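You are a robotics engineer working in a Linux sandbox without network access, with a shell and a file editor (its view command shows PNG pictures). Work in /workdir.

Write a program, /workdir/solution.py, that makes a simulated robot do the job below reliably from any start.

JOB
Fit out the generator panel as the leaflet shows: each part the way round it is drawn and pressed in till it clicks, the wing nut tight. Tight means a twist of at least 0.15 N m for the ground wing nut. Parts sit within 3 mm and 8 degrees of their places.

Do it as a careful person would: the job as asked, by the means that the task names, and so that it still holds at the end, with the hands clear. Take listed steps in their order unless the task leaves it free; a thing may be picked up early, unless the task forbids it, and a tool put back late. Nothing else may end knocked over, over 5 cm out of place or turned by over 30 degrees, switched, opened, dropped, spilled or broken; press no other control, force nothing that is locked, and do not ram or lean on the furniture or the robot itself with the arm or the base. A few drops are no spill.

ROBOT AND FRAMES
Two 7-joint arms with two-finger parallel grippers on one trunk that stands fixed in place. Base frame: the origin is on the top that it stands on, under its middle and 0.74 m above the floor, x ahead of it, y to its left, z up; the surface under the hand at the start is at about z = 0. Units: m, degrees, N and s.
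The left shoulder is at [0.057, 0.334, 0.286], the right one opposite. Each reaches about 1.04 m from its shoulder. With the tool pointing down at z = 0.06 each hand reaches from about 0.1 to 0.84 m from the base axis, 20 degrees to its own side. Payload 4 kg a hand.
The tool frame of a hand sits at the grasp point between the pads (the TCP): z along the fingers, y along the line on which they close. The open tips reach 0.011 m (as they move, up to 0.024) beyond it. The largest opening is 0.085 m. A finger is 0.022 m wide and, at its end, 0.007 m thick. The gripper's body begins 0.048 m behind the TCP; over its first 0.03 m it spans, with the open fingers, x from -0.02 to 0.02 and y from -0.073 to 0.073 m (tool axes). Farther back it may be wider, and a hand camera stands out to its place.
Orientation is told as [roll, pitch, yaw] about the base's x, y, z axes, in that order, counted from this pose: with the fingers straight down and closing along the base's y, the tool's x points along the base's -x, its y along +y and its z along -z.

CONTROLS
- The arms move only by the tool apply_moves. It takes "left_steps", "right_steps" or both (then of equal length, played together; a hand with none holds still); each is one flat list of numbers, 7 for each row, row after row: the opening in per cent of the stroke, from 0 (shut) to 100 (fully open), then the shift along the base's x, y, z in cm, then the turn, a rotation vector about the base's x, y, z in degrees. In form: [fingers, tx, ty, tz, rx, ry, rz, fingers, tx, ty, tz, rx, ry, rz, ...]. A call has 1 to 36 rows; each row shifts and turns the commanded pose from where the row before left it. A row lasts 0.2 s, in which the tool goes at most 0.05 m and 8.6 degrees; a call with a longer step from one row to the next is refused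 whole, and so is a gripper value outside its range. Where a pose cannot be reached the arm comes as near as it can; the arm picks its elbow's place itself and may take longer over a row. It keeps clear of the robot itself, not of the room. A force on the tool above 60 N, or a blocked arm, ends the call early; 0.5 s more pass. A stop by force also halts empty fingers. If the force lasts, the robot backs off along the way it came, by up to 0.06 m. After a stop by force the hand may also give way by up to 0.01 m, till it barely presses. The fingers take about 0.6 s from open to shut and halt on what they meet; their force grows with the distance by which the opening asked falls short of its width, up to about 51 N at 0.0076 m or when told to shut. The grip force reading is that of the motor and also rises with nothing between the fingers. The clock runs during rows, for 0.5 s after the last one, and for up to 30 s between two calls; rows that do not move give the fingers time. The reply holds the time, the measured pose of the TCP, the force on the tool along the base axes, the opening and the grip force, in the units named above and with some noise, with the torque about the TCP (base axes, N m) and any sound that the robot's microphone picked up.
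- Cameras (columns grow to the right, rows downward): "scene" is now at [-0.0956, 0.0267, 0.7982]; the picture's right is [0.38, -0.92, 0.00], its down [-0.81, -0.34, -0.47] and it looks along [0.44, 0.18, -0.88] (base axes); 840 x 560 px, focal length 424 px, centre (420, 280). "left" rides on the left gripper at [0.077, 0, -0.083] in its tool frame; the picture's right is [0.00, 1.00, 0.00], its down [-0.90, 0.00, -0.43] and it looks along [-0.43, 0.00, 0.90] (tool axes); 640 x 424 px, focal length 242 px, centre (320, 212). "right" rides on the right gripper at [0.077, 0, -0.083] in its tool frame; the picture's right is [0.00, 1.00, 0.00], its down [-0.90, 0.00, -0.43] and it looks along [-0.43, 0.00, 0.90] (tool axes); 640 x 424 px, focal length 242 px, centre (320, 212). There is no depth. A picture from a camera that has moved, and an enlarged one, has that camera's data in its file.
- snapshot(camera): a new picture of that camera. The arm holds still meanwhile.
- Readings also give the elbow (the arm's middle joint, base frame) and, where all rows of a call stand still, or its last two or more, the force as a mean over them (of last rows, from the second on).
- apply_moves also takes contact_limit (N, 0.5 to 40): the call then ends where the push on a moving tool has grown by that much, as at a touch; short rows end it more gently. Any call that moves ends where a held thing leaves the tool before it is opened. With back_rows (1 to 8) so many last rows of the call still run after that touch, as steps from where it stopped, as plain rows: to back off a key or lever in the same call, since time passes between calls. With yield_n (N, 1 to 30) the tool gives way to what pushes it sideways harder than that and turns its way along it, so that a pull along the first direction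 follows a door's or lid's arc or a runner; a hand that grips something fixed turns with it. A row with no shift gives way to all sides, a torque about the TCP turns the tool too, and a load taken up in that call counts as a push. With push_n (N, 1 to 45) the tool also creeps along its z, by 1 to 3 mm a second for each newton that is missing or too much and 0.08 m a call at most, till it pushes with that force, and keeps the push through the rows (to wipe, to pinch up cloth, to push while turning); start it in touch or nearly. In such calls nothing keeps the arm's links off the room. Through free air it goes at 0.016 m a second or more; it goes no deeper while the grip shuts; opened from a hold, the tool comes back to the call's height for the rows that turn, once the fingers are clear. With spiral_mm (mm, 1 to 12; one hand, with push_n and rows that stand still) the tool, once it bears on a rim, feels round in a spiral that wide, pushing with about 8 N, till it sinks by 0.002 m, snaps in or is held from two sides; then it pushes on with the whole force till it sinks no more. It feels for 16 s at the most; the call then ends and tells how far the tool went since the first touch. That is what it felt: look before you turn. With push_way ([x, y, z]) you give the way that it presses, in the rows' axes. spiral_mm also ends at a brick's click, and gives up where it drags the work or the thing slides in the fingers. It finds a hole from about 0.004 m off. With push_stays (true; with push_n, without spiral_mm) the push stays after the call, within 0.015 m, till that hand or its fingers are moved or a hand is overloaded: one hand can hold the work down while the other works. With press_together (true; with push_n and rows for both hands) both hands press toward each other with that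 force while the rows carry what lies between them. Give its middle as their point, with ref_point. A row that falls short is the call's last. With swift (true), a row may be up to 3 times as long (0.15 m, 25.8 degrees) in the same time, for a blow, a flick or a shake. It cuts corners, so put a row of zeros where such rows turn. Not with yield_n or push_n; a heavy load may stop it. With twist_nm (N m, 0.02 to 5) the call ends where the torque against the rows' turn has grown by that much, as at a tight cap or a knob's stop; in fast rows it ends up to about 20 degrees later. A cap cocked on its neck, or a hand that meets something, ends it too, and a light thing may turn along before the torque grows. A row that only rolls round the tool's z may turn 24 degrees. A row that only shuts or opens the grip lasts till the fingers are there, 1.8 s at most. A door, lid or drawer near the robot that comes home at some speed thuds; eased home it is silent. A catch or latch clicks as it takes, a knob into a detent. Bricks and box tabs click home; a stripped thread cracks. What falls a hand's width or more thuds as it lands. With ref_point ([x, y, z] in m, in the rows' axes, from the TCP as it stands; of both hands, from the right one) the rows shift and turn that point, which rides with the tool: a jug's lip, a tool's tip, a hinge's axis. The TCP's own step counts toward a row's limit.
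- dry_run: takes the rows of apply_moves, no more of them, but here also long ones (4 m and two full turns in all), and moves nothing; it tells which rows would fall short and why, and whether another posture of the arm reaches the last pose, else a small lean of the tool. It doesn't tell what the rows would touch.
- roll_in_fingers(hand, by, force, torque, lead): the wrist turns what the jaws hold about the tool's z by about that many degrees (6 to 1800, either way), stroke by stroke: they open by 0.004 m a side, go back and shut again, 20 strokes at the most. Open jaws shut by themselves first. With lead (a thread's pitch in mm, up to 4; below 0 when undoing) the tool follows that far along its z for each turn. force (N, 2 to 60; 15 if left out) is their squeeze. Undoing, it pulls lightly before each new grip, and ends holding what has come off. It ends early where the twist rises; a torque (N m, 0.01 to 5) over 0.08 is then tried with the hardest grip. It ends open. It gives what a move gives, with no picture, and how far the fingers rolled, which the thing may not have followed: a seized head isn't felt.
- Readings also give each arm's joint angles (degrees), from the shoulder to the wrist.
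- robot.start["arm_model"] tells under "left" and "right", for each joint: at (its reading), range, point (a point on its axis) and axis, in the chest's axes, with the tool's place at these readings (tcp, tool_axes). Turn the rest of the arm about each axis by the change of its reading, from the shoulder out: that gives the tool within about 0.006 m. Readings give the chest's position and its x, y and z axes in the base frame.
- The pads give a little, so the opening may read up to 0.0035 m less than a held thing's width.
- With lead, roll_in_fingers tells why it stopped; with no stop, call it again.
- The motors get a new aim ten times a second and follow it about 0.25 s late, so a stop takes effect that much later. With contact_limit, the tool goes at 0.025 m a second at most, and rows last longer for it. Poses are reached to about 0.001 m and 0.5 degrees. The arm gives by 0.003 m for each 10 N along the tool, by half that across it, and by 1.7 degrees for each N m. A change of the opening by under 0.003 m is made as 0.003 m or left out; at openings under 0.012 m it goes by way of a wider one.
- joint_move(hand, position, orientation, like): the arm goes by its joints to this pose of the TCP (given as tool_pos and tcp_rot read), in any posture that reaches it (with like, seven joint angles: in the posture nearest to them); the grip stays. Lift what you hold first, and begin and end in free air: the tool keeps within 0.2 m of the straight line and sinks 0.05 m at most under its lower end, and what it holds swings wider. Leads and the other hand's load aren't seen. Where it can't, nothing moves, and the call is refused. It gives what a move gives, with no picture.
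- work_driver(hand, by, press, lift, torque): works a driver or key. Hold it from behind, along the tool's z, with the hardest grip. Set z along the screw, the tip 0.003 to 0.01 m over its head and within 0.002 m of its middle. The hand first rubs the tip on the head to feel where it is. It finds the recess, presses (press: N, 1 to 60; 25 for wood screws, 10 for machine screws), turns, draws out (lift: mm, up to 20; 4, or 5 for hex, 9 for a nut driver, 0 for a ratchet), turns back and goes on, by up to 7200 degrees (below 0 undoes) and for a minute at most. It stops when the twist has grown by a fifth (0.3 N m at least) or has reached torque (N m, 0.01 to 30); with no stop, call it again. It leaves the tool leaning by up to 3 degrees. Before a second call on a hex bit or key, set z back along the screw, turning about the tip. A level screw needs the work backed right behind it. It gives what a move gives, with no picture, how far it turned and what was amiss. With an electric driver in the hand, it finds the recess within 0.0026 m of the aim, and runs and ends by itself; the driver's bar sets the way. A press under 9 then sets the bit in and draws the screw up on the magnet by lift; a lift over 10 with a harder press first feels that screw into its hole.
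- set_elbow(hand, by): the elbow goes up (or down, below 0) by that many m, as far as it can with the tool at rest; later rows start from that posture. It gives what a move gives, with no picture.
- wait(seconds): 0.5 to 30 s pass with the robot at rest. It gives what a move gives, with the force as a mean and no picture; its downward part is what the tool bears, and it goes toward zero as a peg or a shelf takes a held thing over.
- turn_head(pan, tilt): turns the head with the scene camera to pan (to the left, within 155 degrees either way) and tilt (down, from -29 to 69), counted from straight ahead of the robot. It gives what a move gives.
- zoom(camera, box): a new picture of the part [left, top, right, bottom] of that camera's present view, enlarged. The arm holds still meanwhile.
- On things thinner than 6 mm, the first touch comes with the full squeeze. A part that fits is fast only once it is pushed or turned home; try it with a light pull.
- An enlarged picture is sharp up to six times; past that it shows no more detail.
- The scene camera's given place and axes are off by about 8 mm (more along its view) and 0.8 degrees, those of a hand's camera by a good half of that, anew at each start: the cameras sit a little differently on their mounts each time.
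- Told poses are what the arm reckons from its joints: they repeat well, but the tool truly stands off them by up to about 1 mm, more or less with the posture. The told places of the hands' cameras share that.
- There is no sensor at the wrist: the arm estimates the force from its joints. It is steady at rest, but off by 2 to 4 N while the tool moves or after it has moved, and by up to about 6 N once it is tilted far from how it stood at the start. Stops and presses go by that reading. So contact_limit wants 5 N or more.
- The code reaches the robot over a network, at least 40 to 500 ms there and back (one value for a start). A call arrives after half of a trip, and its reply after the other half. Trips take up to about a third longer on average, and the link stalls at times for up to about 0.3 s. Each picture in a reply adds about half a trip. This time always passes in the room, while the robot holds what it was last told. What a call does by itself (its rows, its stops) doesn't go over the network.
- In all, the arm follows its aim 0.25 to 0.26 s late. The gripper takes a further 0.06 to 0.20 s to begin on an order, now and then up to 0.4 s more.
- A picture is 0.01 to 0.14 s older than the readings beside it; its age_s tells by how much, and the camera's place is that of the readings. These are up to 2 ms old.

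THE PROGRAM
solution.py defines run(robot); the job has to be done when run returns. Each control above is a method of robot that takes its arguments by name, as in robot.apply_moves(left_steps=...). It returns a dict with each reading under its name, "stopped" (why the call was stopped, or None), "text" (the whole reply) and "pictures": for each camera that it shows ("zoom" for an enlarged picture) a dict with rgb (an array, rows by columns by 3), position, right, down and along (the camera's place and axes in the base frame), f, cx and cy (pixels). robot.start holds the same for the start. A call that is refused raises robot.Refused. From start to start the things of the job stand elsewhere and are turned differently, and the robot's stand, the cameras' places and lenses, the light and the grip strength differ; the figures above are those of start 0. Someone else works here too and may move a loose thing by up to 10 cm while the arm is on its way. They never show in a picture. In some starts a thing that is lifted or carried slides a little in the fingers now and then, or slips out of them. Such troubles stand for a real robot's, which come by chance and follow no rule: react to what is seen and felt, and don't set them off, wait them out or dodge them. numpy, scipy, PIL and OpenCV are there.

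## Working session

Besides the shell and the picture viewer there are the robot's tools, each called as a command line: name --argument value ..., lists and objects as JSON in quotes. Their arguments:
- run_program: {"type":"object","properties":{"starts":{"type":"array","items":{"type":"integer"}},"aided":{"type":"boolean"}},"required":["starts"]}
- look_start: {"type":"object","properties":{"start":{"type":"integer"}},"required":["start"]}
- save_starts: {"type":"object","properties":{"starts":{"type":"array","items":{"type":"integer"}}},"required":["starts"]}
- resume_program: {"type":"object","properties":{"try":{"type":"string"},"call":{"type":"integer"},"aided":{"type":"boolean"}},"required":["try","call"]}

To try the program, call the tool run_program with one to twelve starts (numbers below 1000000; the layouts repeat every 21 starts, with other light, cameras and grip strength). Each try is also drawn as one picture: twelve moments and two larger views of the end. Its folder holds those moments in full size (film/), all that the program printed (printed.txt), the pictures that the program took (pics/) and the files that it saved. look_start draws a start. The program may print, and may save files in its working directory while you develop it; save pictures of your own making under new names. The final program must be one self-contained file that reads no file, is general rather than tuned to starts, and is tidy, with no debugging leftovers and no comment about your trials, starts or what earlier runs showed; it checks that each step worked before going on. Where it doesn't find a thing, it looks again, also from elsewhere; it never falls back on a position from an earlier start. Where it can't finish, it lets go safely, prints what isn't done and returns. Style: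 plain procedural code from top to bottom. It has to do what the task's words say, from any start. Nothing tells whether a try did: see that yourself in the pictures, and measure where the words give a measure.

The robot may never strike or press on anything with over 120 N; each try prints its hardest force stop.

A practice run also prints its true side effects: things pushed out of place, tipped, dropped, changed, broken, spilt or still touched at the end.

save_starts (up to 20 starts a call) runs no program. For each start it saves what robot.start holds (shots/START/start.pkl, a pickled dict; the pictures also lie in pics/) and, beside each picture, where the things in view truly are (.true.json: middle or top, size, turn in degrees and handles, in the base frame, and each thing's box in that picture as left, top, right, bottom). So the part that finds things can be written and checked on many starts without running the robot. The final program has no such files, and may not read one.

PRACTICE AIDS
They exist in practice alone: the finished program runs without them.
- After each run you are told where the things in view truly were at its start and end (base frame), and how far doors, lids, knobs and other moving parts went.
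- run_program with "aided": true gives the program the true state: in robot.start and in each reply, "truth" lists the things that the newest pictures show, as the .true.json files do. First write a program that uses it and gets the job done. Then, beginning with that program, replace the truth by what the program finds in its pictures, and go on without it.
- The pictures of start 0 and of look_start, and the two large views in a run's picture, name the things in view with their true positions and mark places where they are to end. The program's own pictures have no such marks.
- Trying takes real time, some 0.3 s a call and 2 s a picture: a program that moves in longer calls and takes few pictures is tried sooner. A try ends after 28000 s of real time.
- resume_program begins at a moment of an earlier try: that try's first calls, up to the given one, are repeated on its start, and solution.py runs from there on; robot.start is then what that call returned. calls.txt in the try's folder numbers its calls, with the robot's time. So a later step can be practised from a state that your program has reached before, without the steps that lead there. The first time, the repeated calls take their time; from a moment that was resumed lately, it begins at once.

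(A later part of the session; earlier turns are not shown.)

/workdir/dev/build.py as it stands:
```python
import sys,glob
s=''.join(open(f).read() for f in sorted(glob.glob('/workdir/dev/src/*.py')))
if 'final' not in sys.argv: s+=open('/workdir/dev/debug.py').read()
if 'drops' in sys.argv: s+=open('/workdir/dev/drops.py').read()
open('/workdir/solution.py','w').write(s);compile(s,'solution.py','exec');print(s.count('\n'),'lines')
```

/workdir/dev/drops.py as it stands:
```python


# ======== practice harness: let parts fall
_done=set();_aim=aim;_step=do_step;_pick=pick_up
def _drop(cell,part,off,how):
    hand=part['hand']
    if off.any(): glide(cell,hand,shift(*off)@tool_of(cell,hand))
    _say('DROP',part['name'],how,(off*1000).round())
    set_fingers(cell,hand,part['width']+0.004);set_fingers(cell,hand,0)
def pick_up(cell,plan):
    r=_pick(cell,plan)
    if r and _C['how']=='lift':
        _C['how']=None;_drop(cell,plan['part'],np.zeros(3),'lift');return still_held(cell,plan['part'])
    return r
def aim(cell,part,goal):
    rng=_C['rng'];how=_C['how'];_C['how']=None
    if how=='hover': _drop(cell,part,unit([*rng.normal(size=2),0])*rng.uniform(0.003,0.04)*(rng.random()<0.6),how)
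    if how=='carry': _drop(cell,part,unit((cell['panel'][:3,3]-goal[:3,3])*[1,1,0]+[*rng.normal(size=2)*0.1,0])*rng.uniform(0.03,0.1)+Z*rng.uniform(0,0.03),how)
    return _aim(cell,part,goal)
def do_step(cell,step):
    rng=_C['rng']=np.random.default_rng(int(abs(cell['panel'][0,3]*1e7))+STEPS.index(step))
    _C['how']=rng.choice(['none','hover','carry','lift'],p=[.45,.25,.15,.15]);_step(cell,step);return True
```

run_program --starts '[1015,1016,1017,1018,1019,1020,1021,1022,1023,1024,1025,1026]'

```text
start 1015: the program ran to its end; ended at 1031 s after 485 calls; force stops 0; side effects: none; picture: runs/037_start1015/film.png
truly, at the start (base frame, m): ground collar middle [0.345, -0.304, 0.005], turned 89.0 degrees; square outlet middle [0.476, 0.641, 0.017], turned 48.0 degrees; square outlet middle [0.434, 0.448, 0.017], turned -38.0 degrees; reset breaker middle [0.118, -0.03, 0.011], turned -48.0 degrees; reset breaker middle [0.392, -0.076, 0.011], turned 147.0 degrees; round outlet middle [0.216, -0.088, 0.019], turned -10.0 degrees; accessory port middle [0.252, -0.163, 0.017], turned 88.0 degrees; engine switch middle [0.183, 0.567, 0.014], turned -157.0 degrees; volt meter middle [0.383, 0.525, 0.018], turned -51.0 degrees; hour meter middle [0.447, 0.274, 0.016], turned -123.0 degrees; green pilot light middle [0.174, 0.259, 0.013], turned 135.0 degrees; orange pilot light middle [0.416, 0.374, 0.013], turned 59.0 degrees; dust cap middle [0.113, 0.145, 0.009], turned 129.0 degrees; ground wing nut middle [0.323, -0.166, 0.009], turned -113.0 degrees; generator panel leaflet middle [0.622, 0.295, 0.133], turned -93.0 degrees
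truly, at the end (base frame, m): ground collar middle [0.331, 0.046, 0.05], turned 57.0 degrees; square outlet middle [0.259, 0.29, 0.037], turned -90.0 degrees; square outlet middle [0.259, 0.355, 0.037], turned -90.0 degrees; reset breaker middle [0.259, 0.111, 0.042], turned -90.0 degrees; reset breaker middle [0.259, 0.235, 0.042], turned -90.0 degrees; round outlet middle [0.259, 0.173, 0.035], turned 29.0 degrees; accessory port middle [0.259, 0.052, 0.037], turned 109.0 degrees; engine switch middle [0.331, 0.36, 0.042], turned -89.0 degrees; volt meter middle [0.331, 0.295, 0.036], turned -90.0 degrees; hour meter middle [0.331, 0.22, 0.038], turned -90.0 degrees; green pilot light middle [0.331, 0.158, 0.042], turned -144.0 degrees; orange pilot light middle [0.331, 0.111, 0.042], turned -1.0 degrees; dust cap middle [0.259, 0.052, 0.054], turned 72.0 degrees; ground wing nut middle [0.331, 0.045, 0.063], turned 14.0 degrees
All parts are fitted.

start 1016: the program ran to its end; ended at 1031 s after 494 calls; force stops 0; side effects: none; picture: runs/037_start1016/film.png
truly, at the start (base frame, m): ground collar middle [0.415, -0.053, 0.005], turned 110.0 degrees; square outlet middle [0.119, 0.251, 0.017], turned 17.0 degrees; square outlet middle [0.444, 0.205, 0.017], turned 65.0 degrees; reset breaker middle [0.12, 0.088, 0.011], turned 170.0 degrees; reset breaker middle [0.02, 0.145, 0.011], turned 56.0 degrees; round outlet middle [0.539, -0.161, 0.019], turned -9.0 degrees; accessory port middle [0.24, -0.3, 0.017], turned -22.0 degrees; engine switch middle [0.251, 0.472, 0.014], turned -115.0 degrees; volt meter middle [0.435, 0.625, 0.018], turned 113.0 degrees; hour meter middle [0.305, 0.615, 0.016], turned -66.0 degrees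; orange pilot light middle [0.195, 0.442, 0.013], turned -109.0 degrees; dust cap middle [0.456, -0.093, 0.009], turned 2.0 degrees; ground wing nut middle [0.429, 0.135, 0.009], turned -169.0 degrees; generator panel leaflet middle [0.608, 0.247, 0.133], turned -97.0 degrees
truly, at the end (base frame, m): ground collar middle [0.33, 0.046, 0.05], turned 109.0 degrees; square outlet middle [0.259, 0.29, 0.037], turned -90.0 degrees; square outlet middle [0.259, 0.355, 0.037], turned -90.0 degrees; reset breaker middle [0.259, 0.235, 0.042], turned -90.0 degrees; reset breaker middle [0.259, 0.111, 0.042], turned 90.0 degrees; round outlet middle [0.259, 0.173, 0.035], turned 30.0 degrees; accessory port middle [0.259, 0.052, 0.037], turned -16.0 degrees; engine switch middle [0.331, 0.36, 0.042], turned -90.0 degrees; volt meter middle [0.331, 0.295, 0.036], turned -90.0 degrees; hour meter middle [0.331, 0.22, 0.038], turned -90.0 degrees; green pilot light middle [0.331, 0.158, 0.042], turned -94.0 degrees; orange pilot light middle [0.331, 0.111, 0.042], turned 131.0 degrees; dust cap middle [0.259, 0.052, 0.054], turned -13.0 degrees; ground wing nut middle [0.331, 0.045, 0.063], turned -80.0 degrees
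All parts are fitted.

start 1017: the program ran to its end; ended at 943 s after 490 calls; force stops 0; side effects: none; picture: runs/037_start1017/film.png
truly, at the start (base frame, m): ground collar middle [0.373, 0.17, 0.005], turned -23.0 degrees; square outlet middle [0.858, 0.088, 0.017], turned 76.0 degrees; square outlet middle [0.697, -0.061, 0.017], turned 118.0 degrees; reset breaker middle [0.179, 0.13, 0.011], turned -6.0 degrees; reset breaker middle [-0.049, 0.09, 0.011], turned -23.0 degrees; round outlet middle [0.227, -0.217, 0.019], turned 23.0 degrees; accessory port middle [0.438, 0.216, 0.017], turned 72.0 degrees; engine switch middle [0.765, 0.008, 0.014], turned 151.0 degrees; volt meter middle [0.924, -0.025, 0.018], turned 150.0 degrees; hour meter middle [0.737, 0.177, 0.016], turned -37.0 degrees; green pilot light middle [0.75, -0.182, 0.013], turned -47.0 degrees; orange pilot light middle [0.801, -0.089, 0.013], turned -9.0 degrees; dust cap middle [0.059, -0.127, 0.009], turned 57.0 degrees; ground wing nut middle [0.099, 0.048, 0.009], turned -86.0 degrees; generator panel leaflet middle [0.494, -0.287, 0.133], turned 179.0 degrees
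truly, at the end (base frame, m): ground collar middle [0.246, -0.031, 0.05], turned -23.0 degrees; square outlet middle [0.49, 0.041, 0.037], turned -180.0 degrees; square outlet middle [0.555, 0.041, 0.037], turned 180.0 degrees; reset breaker middle [0.311, 0.041, 0.042], turned 1.0 degrees; reset breaker middle [0.435, 0.041, 0.042], turned 0.0 degrees; round outlet middle [0.373, 0.041, 0.035], turned -180.0 degrees; accessory port middle [0.252, 0.041, 0.037], turned 44.0 degrees; engine switch middle [0.56, -0.031, 0.042], turned -180.0 degrees; volt meter middle [0.495, -0.031, 0.036], turned -180.0 degrees; hour meter middle [0.42, -0.031, 0.038], turned 180.0 degrees; green pilot light middle [0.358, -0.031, 0.042], turned 73.0 degrees; orange pilot light middle [0.311, -0.031, 0.042], turned 141.0 degrees; dust cap middle [0.252, 0.041, 0.054], turned 87.0 degrees; ground wing nut middle [0.245, -0.031, 0.063], turned -86.0 degrees; generator panel leaflet middle [0.494, -0.287, 0.133], turned 179.0 degrees
All parts are fitted.

start 1018: the program ran to its end; ended at 975 s after 509 calls; force stops 0; side effects: none; picture: runs/037_start1018/film.png
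truly, at the start (base frame, m): ground collar middle [0.101, 0.152, 0.005], turned -31.0 degrees; square outlet middle [0.425, 0.217, 0.017], turned 100.0 degrees; square outlet middle [0.205, 0.517, 0.017], turned -122.0 degrees; reset breaker middle [0.162, 0.247, 0.011], turned -5.0 degrees; reset breaker middle [0.499, 0.122, 0.011], turned -91.0 degrees; round outlet middle [0.125, -0.193, 0.019], turned -145.0 degrees; accessory port middle [0.497, 0.216, 0.017], turned -55.0 degrees; engine switch middle [0.496, 0.428, 0.014], turned -11.0 degrees; volt meter middle [0.281, 0.543, 0.018], turned 65.0 degrees; hour meter middle [0.162, 0.328, 0.016], turned 56.0 degrees; green pilot light middle [0.426, 0.449, 0.013], turned 166.0 degrees; orange pilot light middle [0.328, 0.635, 0.013], turned 90.0 degrees; dust cap middle [0.184, -0.027, 0.009], turned -133.0 degrees; ground wing nut middle [0.336, 0.02, 0.009], turned -85.0 degrees; spray can middle [0.67, 0.885, 0.1], turned -102.0 degrees; generator panel leaflet middle [0.641, 0.269, 0.133], turned -91.0 degrees
truly, at the end (base frame, m): ground collar middle [0.331, 0.096, 0.05], turned -56.0 degrees; square outlet middle [0.259, 0.34, 0.037], turned -90.0 degrees; square outlet middle [0.259, 0.405, 0.037], turned -90.0 degrees; reset breaker middle [0.259, 0.161, 0.042], turned -91.0 degrees; reset breaker middle [0.259, 0.285, 0.042], turned -90.0 degrees; round outlet middle [0.259, 0.223, 0.035], turned 150.0 degrees; accessory port middle [0.259, 0.102, 0.037], turned -77.0 degrees; engine switch middle [0.331, 0.41, 0.042], turned -90.0 degrees; volt meter middle [0.331, 0.345, 0.036], turned -90.0 degrees; hour meter middle [0.331, 0.27, 0.038], turned -90.0 degrees; green pilot light middle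 [0.331, 0.208, 0.042], turned 106.0 degrees; orange pilot light middle [0.331, 0.161, 0.042], turned 0.0 degrees; dust cap middle [0.259, 0.102, 0.054], turned -104.0 degrees; ground wing nut middle [0.331, 0.095, 0.063], turned -78.0 degrees
All parts are fitted.

start 1019: the program ran to its end; ended at 1034 s after 493 calls; force stops 0; side effects: none; picture: runs/037_start1019/film.png
truly, at the start (base frame, m): square outlet middle [0.107, 0.224, 0.017], turned -53.0 degrees; square outlet middle [0.235, 0.45, 0.017], turned -56.0 degrees; reset breaker middle [0.11, 0.078, 0.011], turned -38.0 degrees; reset breaker middle [0.385, 0.092, 0.011], turned -180.0 degrees; round outlet middle [0.156, -0.248, 0.019], turned 146.0 degrees; accessory port middle [0.354, -0.02, 0.017], turned 44.0 degrees; engine switch middle [0.317, 0.53, 0.014], turned -175.0 degrees; hour meter middle [0.513, 0.426, 0.016], turned 96.0 degrees; green pilot light middle [0.242, 0.521, 0.013], turned 61.0 degrees; orange pilot light middle [0.252, 0.579, 0.013], turned 157.0 degrees; dust cap middle [0.301, -0.098, 0.009], turned -157.0 degrees; ground wing nut middle [0.322, -0.257, 0.009], turned 110.0 degrees; generator panel leaflet middle [0.568, 0.098, 0.133], turned -89.0 degrees
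truly, at the end (base frame, m): ground collar middle [0.281, 0.046, 0.05], turned 68.0 degrees; square outlet middle [0.209, 0.29, 0.037], turned -90.0 degrees; square outlet middle [0.209, 0.355, 0.037], turned -90.0 degrees; reset breaker middle [0.209, 0.235, 0.042], turned -90.0 degrees; reset breaker middle [0.209, 0.111, 0.042], turned -90.0 degrees; round outlet middle [0.209, 0.173, 0.035], turned 29.0 degrees; accessory port middle [0.209, 0.052, 0.037], turned 45.0 degrees; engine switch middle [0.281, 0.36, 0.042], turned -91.0 degrees; volt meter middle [0.281, 0.295, 0.036], turned -90.0 degrees; hour meter middle [0.281, 0.22, 0.038], turned -90.0 degrees; green pilot light middle [0.281, 0.158, 0.042], turned -59.0 degrees; orange pilot light middle [0.281, 0.111, 0.042], turned 22.0 degrees; dust cap middle [0.209, 0.052, 0.054], turned 173.0 degrees; ground wing nut middle [0.281, 0.045, 0.063], turned 164.0 degrees
All parts are fitted.

start 1020: the program ran to its end; ended at 959 s after 495 calls; force stops 0; side effects: none; picture: runs/037_start1020/film.png
truly, at the start (base frame, m): ground collar middle [0.414, 0.223, 0.005], turned 153.0 degrees; square outlet middle [0.108, 0.186, 0.017], turned 107.0 degrees; square outlet middle [0.315, 0.54, 0.017], turned 35.0 degrees; reset breaker middle [0.178, 0.141, 0.011], turned 153.0 degrees; reset breaker middle [0.554, -0.103, 0.011], turned -32.0 degrees; round outlet middle [0.296, -0.228, 0.019], turned -116.0 degrees; accessory port middle [0.226, -0.178, 0.017], turned 155.0 degrees; engine switch middle [0.438, 0.39, 0.014], turned -74.0 degrees; volt meter middle [0.176, 0.612, 0.018], turned -114.0 degrees; hour meter middle [0.47, 0.328, 0.016], turned 105.0 degrees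; green pilot light middle [0.493, 0.407, 0.013], turned -6.0 degrees; orange pilot light middle [0.547, 0.548, 0.013], turned 118.0 degrees; dust cap middle [0.475, 0.025, 0.009], turned 32.0 degrees; ground wing nut middle [0.198, -0.041, 0.009], turned 57.0 degrees; generator panel leaflet middle [0.623, 0.236, 0.133], turned -90.0 degrees
truly, at the end (base frame, m): ground collar middle [0.33, 0.046, 0.05], turned -179.0 degrees; square outlet middle [0.259, 0.29, 0.037], turned -90.0 degrees; square outlet middle [0.259, 0.355, 0.037], turned -90.0 degrees; reset breaker middle [0.259, 0.111, 0.042], turned 90.0 degrees; reset breaker middle [0.259, 0.235, 0.042], turned -90.0 degrees; round outlet middle [0.259, 0.173, 0.035], turned -90.0 degrees; accessory port middle [0.259, 0.052, 0.037], turned 158.0 degrees; engine switch middle [0.331, 0.36, 0.042], turned -90.0 degrees; volt meter middle [0.331, 0.295, 0.036], turned -90.0 degrees; hour meter middle [0.331, 0.22, 0.038], turned -90.0 degrees; green pilot light middle [0.331, 0.158, 0.042], turned -155.0 degrees; orange pilot light middle [0.331, 0.111, 0.042], turned 28.0 degrees; dust cap middle [0.259, 0.052, 0.054], turned 2.0 degrees; ground wing nut middle [0.331, 0.045, 0.063], turned 102.0 degrees
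All parts are fitted.

start 1021: the program ran to its end; ended at 1025 s after 490 calls; force stops 1, the hardest at 72 N; side effects: none; picture: runs/037_start1021/film.png
truly, at the start (base frame, m): ground collar middle [0.18, -0.234, 0.005], turned -88.0 degrees; square outlet middle [0.095, 0.22, 0.017], turned -165.0 degrees; reset breaker middle [0.433, -0.044, 0.011], turned -168.0 degrees; reset breaker middle [0.437, 0.063, 0.011], turned -99.0 degrees; round outlet middle [0.152, 0.103, 0.019], turned 133.0 degrees; accessory port middle [0.097, -0.001, 0.017], turned -59.0 degrees; engine switch middle [0.38, 0.632, 0.014], turned -109.0 degrees; volt meter middle [0.338, 0.493, 0.018], turned -9.0 degrees; hour meter middle [0.485, 0.543, 0.016], turned 155.0 degrees; green pilot light middle [0.332, 0.565, 0.013], turned -65.0 degrees; orange pilot light middle [0.319, 0.622, 0.013], turned 164.0 degrees; dust cap middle [0.163, -0.046, 0.009], turned 89.0 degrees; ground wing nut middle [0.284, -0.225, 0.009], turned 43.0 degrees; generator panel leaflet middle [0.635, 0.247, 0.133], turned -94.0 degrees
truly, at the end (base frame, m): ground collar middle [0.331, 0.046, 0.05], turned -64.0 degrees; square outlet middle [0.259, 0.355, 0.037], turned -90.0 degrees; square outlet middle [0.259, 0.29, 0.037], turned -90.0 degrees; reset breaker middle [0.259, 0.111, 0.042], turned -90.0 degrees; reset breaker middle [0.259, 0.235, 0.042], turned -90.0 degrees; round outlet middle [0.259, 0.173, 0.035], turned 150.0 degrees; accessory port middle [0.259, 0.052, 0.037], turned -56.0 degrees; engine switch middle [0.331, 0.36, 0.042], turned -90.0 degrees; volt meter middle [0.331, 0.295, 0.036], turned -90.0 degrees; hour meter middle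 [0.331, 0.22, 0.038], turned -90.0 degrees; green pilot light middle [0.331, 0.158, 0.042], turned 115.0 degrees; orange pilot light middle [0.331, 0.111, 0.042], turned 75.0 degrees; dust cap middle [0.259, 0.052, 0.054], turned 73.0 degrees; ground wing nut middle [0.331, 0.045, 0.063], turned 170.0 degrees
All parts are fitted.

start 1022: the program ran to its end; ended at 1051 s after 512 calls; force stops 0; side effects: none; picture: runs/037_start1022/film.png
truly, at the start (base frame, m): ground collar middle [0.459, 0.093, 0.005], turned -90.0 degrees; square outlet middle [0.433, 0.322, 0.017], turned -137.0 degrees; square outlet middle [0.379, 0.505, 0.017], turned 22.0 degrees; reset breaker middle [0.258, -0.172, 0.011], turned 16.0 degrees; reset breaker middle [0.191, 0.006, 0.011], turned -170.0 degrees; round outlet middle [0.192, -0.086, 0.019], turned 120.0 degrees; accessory port middle [0.464, -0.028, 0.017], turned 7.0 degrees; engine switch middle [0.293, 0.624, 0.014], turned 124.0 degrees; volt meter middle [0.143, 0.222, 0.018], turned 60.0 degrees; hour meter middle [0.478, 0.533, 0.016], turned -177.0 degrees; orange pilot light middle [0.509, 0.466, 0.013], turned 38.0 degrees; dust cap middle [0.288, -0.1, 0.009], turned -95.0 degrees; ground wing nut middle [0.285, -0.238, 0.009], turned 70.0 degrees; generator panel leaflet middle [0.602, 0.167, 0.133], turned -91.0 degrees
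truly, at the end (base frame, m): ground collar middle [0.331, 0.046, 0.05], turned -90.0 degrees; square outlet middle [0.259, 0.355, 0.037], turned -90.0 degrees; square outlet middle [0.259, 0.29, 0.037], turned -90.0 degrees; reset breaker middle [0.259, 0.235, 0.042], turned -90.0 degrees; reset breaker middle [0.259, 0.111, 0.042], turned 90.0 degrees; round outlet middle [0.259, 0.173, 0.035], turned 150.0 degrees; accessory port middle [0.259, 0.052, 0.037], turned 10.0 degrees; engine switch middle [0.331, 0.36, 0.042], turned -90.0 degrees; volt meter middle [0.331, 0.295, 0.036], turned -90.0 degrees; hour meter middle [0.331, 0.22, 0.038], turned -90.0 degrees; green pilot light middle [0.331, 0.158, 0.042], turned 66.0 degrees; orange pilot light middle [0.331, 0.111, 0.042], turned -23.0 degrees; dust cap middle [0.259, 0.052, 0.054], turned -36.0 degrees; ground wing nut middle [0.331, 0.045, 0.063], turned -167.0 degrees
All parts are fitted.

start 1023: the program ran to its end; ended at 1084 s after 503 calls; force stops 0; side effects: none; picture: runs/037_start1023/film.png
truly, at the start (base frame, m): ground collar middle [0.108, 0.078, 0.005], turned 19.0 degrees; square outlet middle [0.539, 0.524, 0.017], turned -174.0 degrees; square outlet middle [0.438, 0.466, 0.017], turned 152.0 degrees; reset breaker middle [0.141, 0.331, 0.011], turned 120.0 degrees; reset breaker middle [0.105, -0.078, 0.011], turned 174.0 degrees; round outlet middle [0.138, 0.16, 0.019], turned -62.0 degrees; accessory port middle [0.194, -0.08, 0.017], turned 135.0 degrees; engine switch middle [0.324, 0.582, 0.014], turned 106.0 degrees; volt meter middle [0.418, 0.374, 0.018], turned -140.0 degrees; hour meter middle [0.354, 0.645, 0.016], turned -121.0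 degrees; green pilot light middle [0.26, 0.59, 0.013], turned 154.0 degrees; dust cap middle [0.414, 0.031, 0.009], turned 23.0 degrees; ground wing nut middle [0.286, -0.006, 0.009], turned -116.0 degrees; generator panel leaflet middle [0.591, 0.216, 0.133], turned -93.0 degrees
truly, at the end (base frame, m): ground collar middle [0.33, 0.146, 0.05], turned -11.0 degrees; square outlet middle [0.259, 0.455, 0.037], turned -90.0 degrees; square outlet middle [0.259, 0.39, 0.037], turned -90.0 degrees; reset breaker middle [0.259, 0.211, 0.042], turned 90.0 degrees; reset breaker middle [0.259, 0.335, 0.042], turned -90.0 degrees; round outlet middle [0.259, 0.273, 0.035], turned -90.0 degrees; accessory port middle [0.259, 0.152, 0.037], turned -143.0 degrees; engine switch middle [0.331, 0.46, 0.042], turned -90.0 degrees; volt meter middle [0.331, 0.395, 0.036], turned -90.0 degrees; hour meter middle [0.331, 0.32, 0.038], turned -90.0 degrees; green pilot light middle [0.331, 0.258, 0.042], turned 64.0 degrees; orange pilot light middle [0.331, 0.211, 0.042], turned 87.0 degrees; dust cap middle [0.259, 0.152, 0.054], turned 48.0 degrees; ground wing nut middle [0.331, 0.145, 0.063], turned -76.0 degrees
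All parts are fitted.

start 1024: the program ran to its end; ended at 953 s after 520 calls; force stops 0; side effects: none; picture: runs/037_start1024/film.png
truly, at the start (base frame, m): ground collar middle [0.344, 0.036, 0.005], turned -71.0 degrees; square outlet middle [0.469, 0.158, 0.017], turned 84.0 degrees; square outlet middle [0.312, 0.385, 0.017], turned 0.0 degrees; reset breaker middle [0.224, -0.253, 0.011], turned -80.0 degrees; reset breaker middle [0.066, -0.096, 0.011], turned -142.0 degrees; round outlet middle [0.027, 0.163, 0.019], turned 94.0 degrees; accessory port middle [0.192, 0.014, 0.017], turned -37.0 degrees; engine switch middle [0.688, 0.326, 0.014], turned -145.0 degrees; volt meter middle [0.647, 0.424, 0.018], turned -15.0 degrees; hour meter middle [0.598, 0.259, 0.016], turned 90.0 degrees; green pilot light middle [0.563, 0.4, 0.013], turned 63.0 degrees; orange pilot light middle [0.761, 0.441, 0.013], turned -27.0 degrees; dust cap middle [0.274, -0.039, 0.009], turned -13.0 degrees; ground wing nut middle [-0.034, 0.21, 0.009], turned -1.0 degrees; generator panel leaflet middle [0.539, -0.02, 0.133], turned -138.0 degrees
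truly, at the end (base frame, m): ground collar middle [0.267, 0.081, 0.05], turned -85.0 degrees; square outlet middle [0.434, 0.351, 0.037], turned -135.0 degrees; square outlet middle [0.388, 0.305, 0.037], turned -135.0 degrees; reset breaker middle [0.349, 0.266, 0.042], turned 45.0 degrees; reset breaker middle [0.262, 0.178, 0.042], turned -135.0 degrees; round outlet middle [0.305, 0.222, 0.035], turned -16.0 degrees; accessory port middle [0.22, 0.136, 0.037], turned 2.0 degrees; engine switch middle [0.489, 0.303, 0.042], turned -135.0 degrees; volt meter middle [0.443, 0.257, 0.036], turned -135.0 degrees; hour meter middle [0.39, 0.204, 0.038], turned -135.0 degrees; green pilot light middle [0.346, 0.161, 0.042], turned -11.0 degrees; orange pilot light middle [0.313, 0.127, 0.042], turned -162.0 degrees; dust cap middle [0.22, 0.136, 0.054], turned -1.0 degrees; ground wing nut middle [0.266, 0.081, 0.063], turned -61.0 degrees
All parts are fitted.

start 1025: the program ran to its end; ended at 829 s after 468 calls; force stops 0; side effects: none; picture: runs/037_start1025/film.png
truly, at the start (base frame, m): ground collar middle [0.711, 0.11, 0.005], turned 52.0 degrees; square outlet middle [0.424, -0.167, 0.017], turned 123.0 degrees; square outlet middle [0.434, -0.254, 0.017], turned -131.0 degrees; reset breaker middle [0.407, 0.11, 0.011], turned -72.0 degrees; reset breaker middle [0.518, 0.169, 0.011], turned -19.0 degrees; round outlet middle [0.527, -0.168, 0.019], turned 141.0 degrees; accessory port middle [0.655, 0.119, 0.017], turned -118.0 degrees; engine switch middle [0.194, 0.045, 0.014], turned -84.0 degrees; volt meter middle [0.259, 0.171, 0.018], turned -33.0 degrees; hour meter middle [0.181, -0.132, 0.016], turned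 -75.0 degrees; green pilot light middle [0.506, 0.107, 0.013], turned -61.0 degrees; orange pilot light middle [0.103, 0.088, 0.013], turned -40.0 degrees; dust cap middle [0.826, 0.0, 0.009], turned 115.0 degrees; ground wing nut middle [0.877, 0.19, 0.009], turned 150.0 degrees; generator panel leaflet middle [0.478, 0.345, 0.133], turned 1.0 degrees
truly, at the end (base frame, m): ground collar middle [0.656, 0.031, 0.05], turned 81.0 degrees; square outlet middle [0.41, -0.041, 0.037], turned 0.0 degrees; square outlet middle [0.345, -0.041, 0.037], turned 0.0 degrees; reset breaker middle [0.589, -0.041, 0.042], turned -180.0 degrees; reset breaker middle [0.465, -0.041, 0.042], turned 0.0 degrees; round outlet middle [0.527, -0.041, 0.035], turned 120.0 degrees; accessory port middle [0.648, -0.041, 0.037], turned -88.0 degrees; engine switch middle [0.34, 0.031, 0.042], turned 0.0 degrees; volt meter middle [0.405, 0.031, 0.036], turned 0.0 degrees; hour meter middle [0.48, 0.031, 0.038], turned 0.0 degrees; green pilot light middle [0.542, 0.031, 0.042], turned -121.0 degrees; orange pilot light middle [0.589, 0.031, 0.042], turned -70.0 degrees; dust cap middle [0.648, -0.041, 0.054], turned 85.0 degrees; ground wing nut middle [0.655, 0.031, 0.063], turned 8.0 degrees; generator panel leaflet middle [0.478, 0.345, 0.133], turned 1.0 degrees
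All parts are fitted.

start 1026: the program ran to its end; ended at 1006 s after 492 calls; force stops 0; side effects: none; picture: runs/037_start1026/film.png
truly, at the start (base frame, m): ground collar middle [0.02, 0.149, 0.005], turned 174.0 degrees; square outlet middle [0.396, 0.552, 0.017], turned 62.0 degrees; square outlet middle [0.161, 0.763, 0.017], turned -32.0 degrees; reset breaker middle [0.155, 0.23, 0.011], turned -161.0 degrees; reset breaker middle [0.429, 0.253, 0.011], turned -39.0 degrees; round outlet middle [0.131, -0.075, 0.019], turned -139.0 degrees; accessory port middle [0.411, -0.069, 0.017], turned -109.0 degrees; engine switch middle [0.266, 0.562, 0.014], turned -177.0 degrees; volt meter middle [0.243, 0.645, 0.018], turned 176.0 degrees; hour meter middle [0.258, 0.722, 0.016], turned -2.0 degrees; green pilot light middle [0.172, 0.48, 0.013], turned -125.0 degrees; orange pilot light middle [0.433, 0.667, 0.013], turned 78.0 degrees; dust cap middle [0.363, 0.046, 0.009], turned 97.0 degrees; ground wing nut middle [0.522, 0.017, 0.009], turned -98.0 degrees
truly, at the end (base frame, m): ground collar middle [0.331, 0.146, 0.05], turned 113.0 degrees; square outlet middle [0.259, 0.39, 0.037], turned -90.0 degrees; square outlet middle [0.259, 0.455, 0.037], turned -90.0 degrees; reset breaker middle [0.259, 0.335, 0.042], turned -90.0 degrees; reset breaker middle [0.259, 0.211, 0.042], turned -90.0 degrees; round outlet middle [0.259, 0.273, 0.035], turned -90.0 degrees; accessory port middle [0.259, 0.152, 0.037], turned -76.0 degrees; engine switch middle [0.331, 0.46, 0.042], turned -90.0 degrees; volt meter middle [0.331, 0.395, 0.036], turned -90.0 degrees; hour meter middle [0.331, 0.32, 0.038], turned -90.0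 degrees; green pilot light middle [0.331, 0.258, 0.042], turned 175.0 degrees; orange pilot light middle [0.331, 0.211, 0.042], turned -12.0 degrees; dust cap middle [0.259, 0.152, 0.054], turned 128.0 degrees; ground wing nut middle [0.331, 0.145, 0.063], turned -83.0 degrees
All parts are fitted.
```

```bash
cd /workdir; md5sum solution.py runs/037_start1021/solution.py; head -c 900 runs/037_start1021/calls.txt; echo; echo ...; for d in runs/037_*; do echo $d $(grep -ci 'left the tool' $d/calls.txt) $(grep -ci 'thud' $d/calls.txt) $(grep -c 'twist_nm' $d/calls.txt); done; ls runs/037_start1021 runs/037_start1021/film
```

```text
ffd8729395bc48d5eed71d3d91a2d5cc  solution.py
ffd8729395bc48d5eed71d3d91a2d5cc  runs/037_start1021/solution.py
1 10.6 s joint_move
2 14.1 s joint_move
3 14.4 s zoom
4 22.2 s joint_move
5 22.5 s zoom
6 29.6 s joint_move
7 29.9 s zoom
8 38.0 s joint_move
9 43.3 s joint_move
10 47.2 s joint_move
11 47.5 s zoom
12 52.3 s joint_move
13 52.6 s zoom
14 66.0 s joint_move
15 66.3 s zoom
16 71.5 s joint_move
17 74.8 s joint_move
18 75.0 s zoom
19 75.9 s snapshot
20 77.8 s snapshot
21 78.3 s zoom
22 81.0 s zoom
23 83.6 s zoom
24 86.5 s zoom
25 89.3 s zoom
26 92.1 s zoom
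27 94.8 s zoom
28 97.6 s zoom
29 100.3 s zoom
30 102.9 s zoom
31 105.7 s zoom
32 112.8 s joint_move
33 115.6 s joint_move
34 115.9 s snapshot
35 116.6 s zoom
36 119.3 s zoom
37 122.0 s zoom
38 124.6 s zoom
39 127.3 s zoom
40 133.1 s joint_move
41 133.4 s snapshot
42 134.0 s zoom
43 138.1 s apply_moves
44 143.0 s joint_move
45 146.6 s joint_move
46 146.9 s snapshot
47 147.6 s zoom
48 149.3 s apply_moves
49 150.5 s apply_moves
50 153.1 s apply
...
runs/037_start1015 0 0 0
runs/037_start1016 0 0 0
runs/037_start1017 0 0 0
runs/037_start1018 0 0 0
runs/037_start1019 0 0 0
runs/037_start1020 0 0 0
runs/037_start1021 0 0 0
runs/037_start1022 0 0 0
runs/037_start1023 0 0 0
runs/037_start1024 0 0 0
runs/037_start1025 0 0 0
runs/037_start1026 0 0 0
runs/037_start1021:
calls.txt
film
film.png
pics
printed.txt
solution.py

runs/037_start1021/film:
00_0s.png
01_52s.png
02_89s.png
03_127s.png
04_178s.png
05_250s.png
06_311s.png
07_437s.png
08_600s.png
09_748s.png
10_877s.png
11_1025s.png
```

View /workdir/runs/037_start1021/film.png

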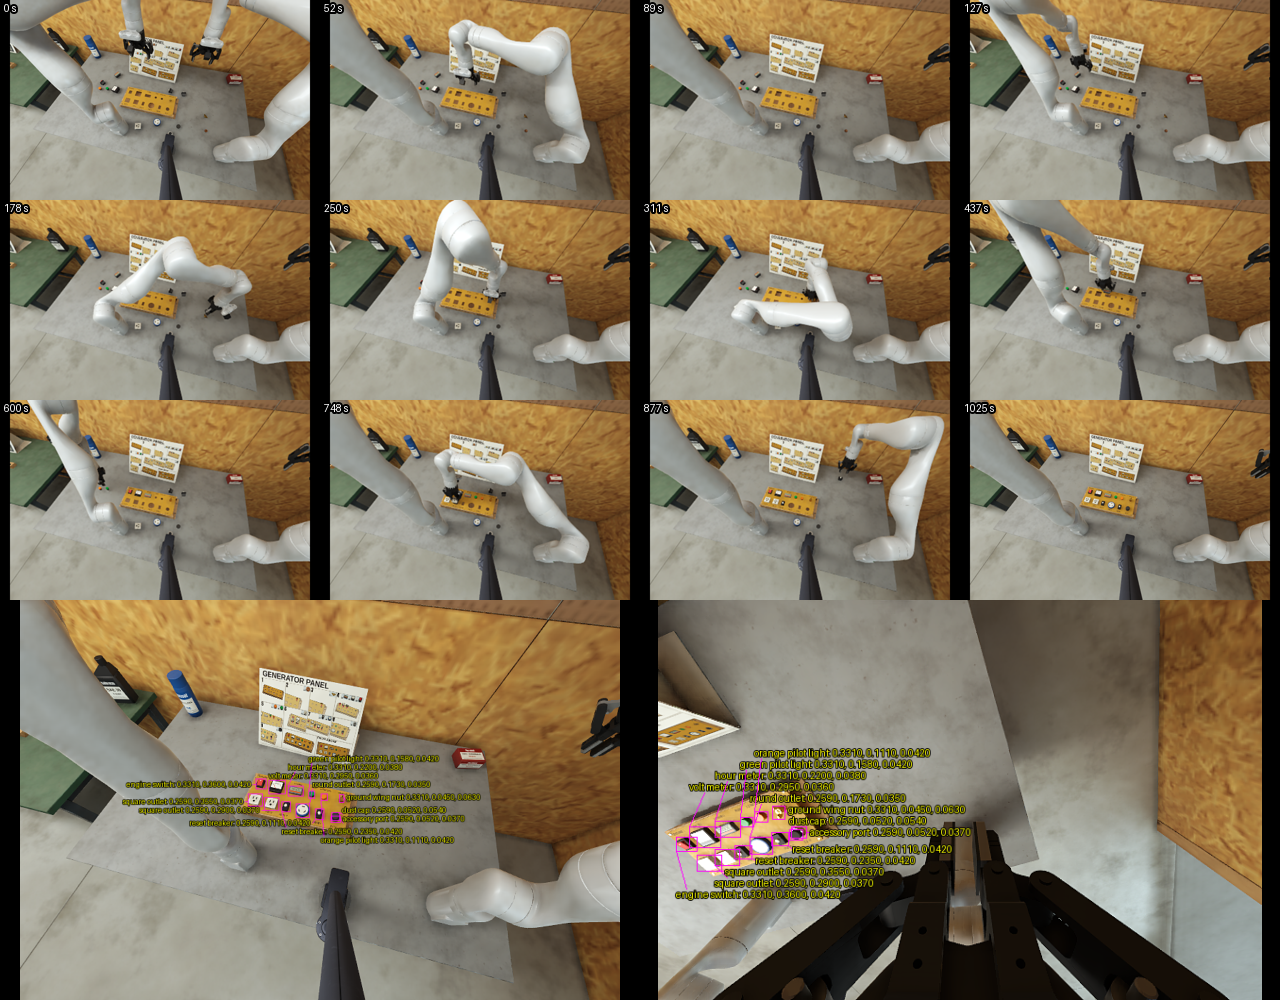

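```bash
cd /workdir; cp solution.py tmp/final_v9.py; cp -r dev/src tmp/src_v9; cd dev; python3 build.py
```

```text
2225 lines
```

run_program --starts '[1021]' --aided true

```text
start 1021: the program ran to its end; ended at 1023 s after 486 calls; force stops 0; side effects: none; picture: runs/038_start1021/film.png
truly, at the start (base frame, m): ground collar middle [0.18, -0.234, 0.005], turned -88.0 degrees; square outlet middle [0.095, 0.22, 0.017], turned -165.0 degrees; reset breaker middle [0.433, -0.044, 0.011], turned -168.0 degrees; reset breaker middle [0.437, 0.063, 0.011], turned -99.0 degrees; round outlet middle [0.152, 0.103, 0.019], turned 133.0 degrees; accessory port middle [0.097, -0.001, 0.017], turned -59.0 degrees; engine switch middle [0.38, 0.632, 0.014], turned -109.0 degrees; volt meter middle [0.338, 0.493, 0.018], turned -9.0 degrees; hour meter middle [0.485, 0.543, 0.016], turned 155.0 degrees; green pilot light middle [0.332, 0.565, 0.013], turned -65.0 degrees; orange pilot light middle [0.319, 0.622, 0.013], turned 164.0 degrees; dust cap middle [0.163, -0.046, 0.009], turned 89.0 degrees; ground wing nut middle [0.284, -0.225, 0.009], turned 43.0 degrees; generator panel leaflet middle [0.635, 0.247, 0.133], turned -94.0 degrees
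truly, at the end (base frame, m): ground collar middle [0.331, 0.046, 0.05], turned -124.0 degrees; square outlet middle [0.259, 0.355, 0.037], turned -90.0 degrees; square outlet middle [0.259, 0.29, 0.037], turned -90.0 degrees; reset breaker middle [0.259, 0.111, 0.042], turned -90.0 degrees; reset breaker middle [0.259, 0.235, 0.042], turned -90.0 degrees; round outlet middle [0.259, 0.173, 0.035], turned 150.0 degrees; accessory port middle [0.259, 0.052, 0.037], turned -61.0 degrees; engine switch middle [0.331, 0.36, 0.042], turned -90.0 degrees; volt meter middle [0.331, 0.295, 0.036], turned -90.0 degrees; hour meter middle [0.331, 0.22, 0.038], turned -90.0 degrees; green pilot light middle [0.331, 0.158, 0.042], turned 115.0 degrees; orange pilot light middle [0.331, 0.111, 0.042], turned 74.0 degrees; dust cap middle [0.259, 0.052, 0.054], turned 87.0 degrees; ground wing nut middle [0.331, 0.045, 0.063], turned -166.0 degrees
All parts are fitted.
```

```bash
cd /workdir; cp tmp/final_v9.py solution.py; md5sum solution.py; d=$(ls -d runs/*_start1021 | tail -1); echo $d; python3 dev/t_sum.py $(basename $d | cut -c1-3); grep -n '   ! ' $d/log.txt | grep -v 'None snap\|None .*snap' | cut -c1-200 | head -30
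```

```text
ffd8729395bc48d5eed71d3d91a2d5cc  solution.py
runs/038_start1021
## 038_start1021 ['END real 1257'] 
   ok   ground collar   left1 search1 pickF1 hunt1
   ok   hour meter      left1 search1 bringF1 swingF1
   ok   dust cap        tips1
48:[ 146.9]    ! apply_moves stopped in row 4 (left hand): the held thing left the tool; the commanded pose is now the measured one None
80:[ 404.6]    ! apply_moves stopped in row 6 (left hand): the torque grew by the amount asked; the commanded pose is now the measured one None
92:[ 441.9]    ! joint_move stopped (left hand): the held thing left the tool; the commanded pose is now the measured one thud
311:[1011.7]    ! apply_moves stopped in row 8 (right hand): the force on the tool changed by as much as was asked; the commanded pose now lies on the row's lin None
```

```bash
cd /workdir/runs; tail -22 038_start1021/log.txt | cut -c1-190; python3 - <<'EOF'
import difflib
def rd(d):
    L=[l.split() for l in open(d+'/calls.txt')];t=[0]+[float(l[1]) for l in L]
    return [(l[3],round(t[i+1]-t[i],1),t[i+1],l[0]) for i,l in enumerate(L)]
a,b=rd('037_start1021'),rd('038_start1021')
for op,i1,i2,j1,j2 in difflib.SequenceMatcher(None,[x[0] for x in a],[x[0] for x in b],autojunk=False).get_opcodes():
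    if op!='equal': print(op,a[i1:i2],'|',b[j1:j2])
print([x[:3] for x in a[-26:]]);print([x[:3] for x in b[-22:]])
EOF
```

```text
[ 971.5] plan right cost 3.7 direct True pitch 12
[ 976.6]    swing right True [ 68.  26.   0. 119.  -2.  47.  -6.] dq 1.0
[ 976.6] recognise w092 [162. -46.   9.] dust cap at [162.7 -46.9   8.6] yaw -0.0 lean 0 | true dust cap d [-0.3 -0.9 -0.4] yaw 89.0 tilt 0 met 0.92
[ 976.6] plan right cost 3.2 direct True pitch 12
[ 986.3] pick_up True F [-1.2  2.5  0.1] gap 25.6 width 26.9
[ 988.6]    swing right True [62. 35.  0. 90. -0. 67. -2.] dq 1.0
[ 988.6] in hand w093 True [-2.  -4.7 -5.5] [-7.5  4.2 -0.5] dust cap at [257.4  47.7 118.6] yaw -0.7 lean 9 | true dust cap d [-2.6 -5.3 -5.4] yaw 89.0 tilt 0
[ 988.6] aim [0. 0. 0.] [ 0.  0. -0.]
[ 994.1]    press 8 {} z 87.9 [260.2  54.4] F [-2.5  0.4  8. ] gap 26.9 
[ 995.1] set_in True [0.4 0.2 1.7] [-0.1  0.1  0.3]
[ 997.4]    press 20 {} z 88.0 [260.6  54.9] F [-2.3 -2.1 19.5] gap 26.9 
[ 999.6]    press 32 {} z 87.9 [261.1  55.6] F [-4.  -4.2 31.8] gap 26.9 
[1001.8]    press 45 {} z 87.5 [262.3  57.5] F [-4.2 -5.7 45.6] gap 26.9 
[1006.0] sits_right w094 True dust cap at [259.3  51.9  54. ] yaw 0.3 lean 0 | true dust cap d [-0.7 -1.1 -6. ] yaw 87.0 tilt 39
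[1011.7]    ! apply_moves stopped in row 8 (right hand): the force on the tool changed by as much as was asked; the commanded pose now lies on the row's lin None
[1013.9]    press 20 {} z 96.0 [257.9  50.9] F [-2.7 -1.2 19.7] gap 10.4 
[1016.1]    ! apply_moves None snap
[1016.1]    press 32 {} z 87.6 [257.2  49.8] F [-4.8 -1.8 19. ] gap 10.9 snap
[1018.7] fingertips 0 snap
[1018.7] STEP DONE dust cap
[1023.3]    swing right True [-20.   0.  -0.  80.  -0. 100.  -0.] dq 9.0
[1023.3] END real 1257 {'fit': 22, 'sight_plate': 2, 'find_work': 2, 'way_costs': 8, 'find_route': 4, 'ask': 2, 'swing': 5, 'look': 1, 'recognise': 45, 'search': 38, 'plan_step': 10, 'forget
insert [] | [('apply_moves', 1.0, 147.9, '53'), ('apply_moves', 1.6, 149.5, '54'), ('snapshot', 0.3, 149.8, '55'), ('zoom', 0.6, 150.4, '56'), ('joint_move', 4.4, 154.8, '57'), ('joint_move', 4.6, 159.4, '58'), ('joint_move', 4.6, 164.0, '59'), ('snapshot', 0.3, 164.3, '60'), ('zoom', 0.6, 164.9, '61'), ('apply_moves', 3.5, 168.4, '62'), ('joint_move', 3.8, 172.2, '63'), ('joint_move', 4.6, 176.8, '64'), ('joint_move', 3.8, 180.6, '65'), ('snapshot', 0.3, 180.9, '66'), ('zoom', 0.5, 181.4, '67'), ('apply_moves', 1.8, 183.2, '68'), ('apply_moves', 1.2, 184.4, '69'), ('apply_moves', 2.6, 187.0, '70'), ('apply_moves', 1.4, 188.4, '71'), ('apply_moves', 1.6, 190.0, '72')]
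delete [('apply_moves', 1.4, 196.8, '74'), ('apply_moves', 1.9, 198.7, '75'), ('apply_moves', 2.1, 200.8, '76'), ('apply_moves', 1.1, 201.9, '77')] | []
delete [('apply_moves', 1.6, 469.9, '198'), ('apply_moves', 1.1, 471.0, '199'), ('joint_move', 4.6, 475.6, '200'), ('snapshot', 0.3, 475.9, '201'), ('zoom', 0.6, 476.5, '202'), ('zoom', 1.2, 477.7, '203'), ('zoom', 1.8, 479.5, '204'), ('apply_moves', 2.6, 482.1, '205'), ('joint_move', 1.7, 483.8, '206'), ('snapshot', 0.3, 484.1, '207'), ('zoom', 0.5, 484.6, '208'), ('apply_moves', 2.0, 486.6, '209'), ('apply_moves', 1.2, 487.8, '210'), ('apply_moves', 2.8, 490.6, '211'), ('apply_moves', 1.7, 492.3, '212'), ('apply_moves', 1.6, 493.9, '213')] | []
delete [('apply_moves', 1.5, 499.2, '216')] | []
delete [('apply_moves', 1.4, 613.7, '277'), ('apply_moves', 1.8, 615.5, '278')] | []
delete [('apply_moves', 1.7, 1020.7, '489')] | []
[('apply_moves', 1.3, 981.4), ('apply_moves', 2.6, 984.0), ('apply_moves', 1.2, 985.2), ('apply_moves', 1.6, 986.8), ('joint_move', 2.4, 989.2), ('zoom', 0.3, 989.5), ('apply_moves', 1.6, 991.1), ('apply_moves', 1.8, 992.9), ('apply_moves', 2.0, 994.9), ('apply_moves', 1.0, 995.9), ('apply_moves', 2.2, 998.1), ('apply_moves', 2.2, 1000.3), ('apply_moves', 2.2, 1002.5), ('apply_moves', 1.0, 1003.5), ('apply_moves', 1.7, 1005.2), ('apply_moves', 1.6, 1006.8), ('zoom', 0.3, 1007.1), ('apply_moves', 1.4, 1008.5), ('apply_moves', 1.2, 1009.7), ('apply_moves', 2.5, 1012.2), ('apply_moves', 2.2, 1014.4), ('apply_moves', 2.2, 1016.6), ('apply_moves', 1.4, 1018.0), ('apply_moves', 1.0, 1019.0), ('apply_moves', 1.7, 1020.7), ('joint_move', 4.6, 1025.3)]
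[('apply_moves', 1.7, 986.3), ('joint_move', 2.3, 988.6), ('zoom', 0.3, 988.9), ('apply_moves', 1.4, 990.3), ('apply_moves', 1.8, 992.1), ('apply_moves', 2.0, 994.1), ('apply_moves', 1.0, 995.1), ('apply_moves', 2.3, 997.4), ('apply_moves', 2.2, 999.6), ('apply_moves', 2.2, 1001.8), ('apply_moves', 1.0, 1002.8), ('apply_moves', 1.6, 1004.4), ('apply_moves', 1.6, 1006.0), ('zoom', 0.3, 1006.3), ('apply_moves', 1.6, 1007.9), ('apply_moves', 1.2, 1009.1), ('apply_moves', 2.6, 1011.7), ('apply_moves', 2.2, 1013.9), ('apply_moves', 2.2, 1016.1), ('apply_moves', 1.0, 1017.1), ('apply_moves', 1.6, 1018.7), ('joint_move', 4.6, 1023.3)]
```

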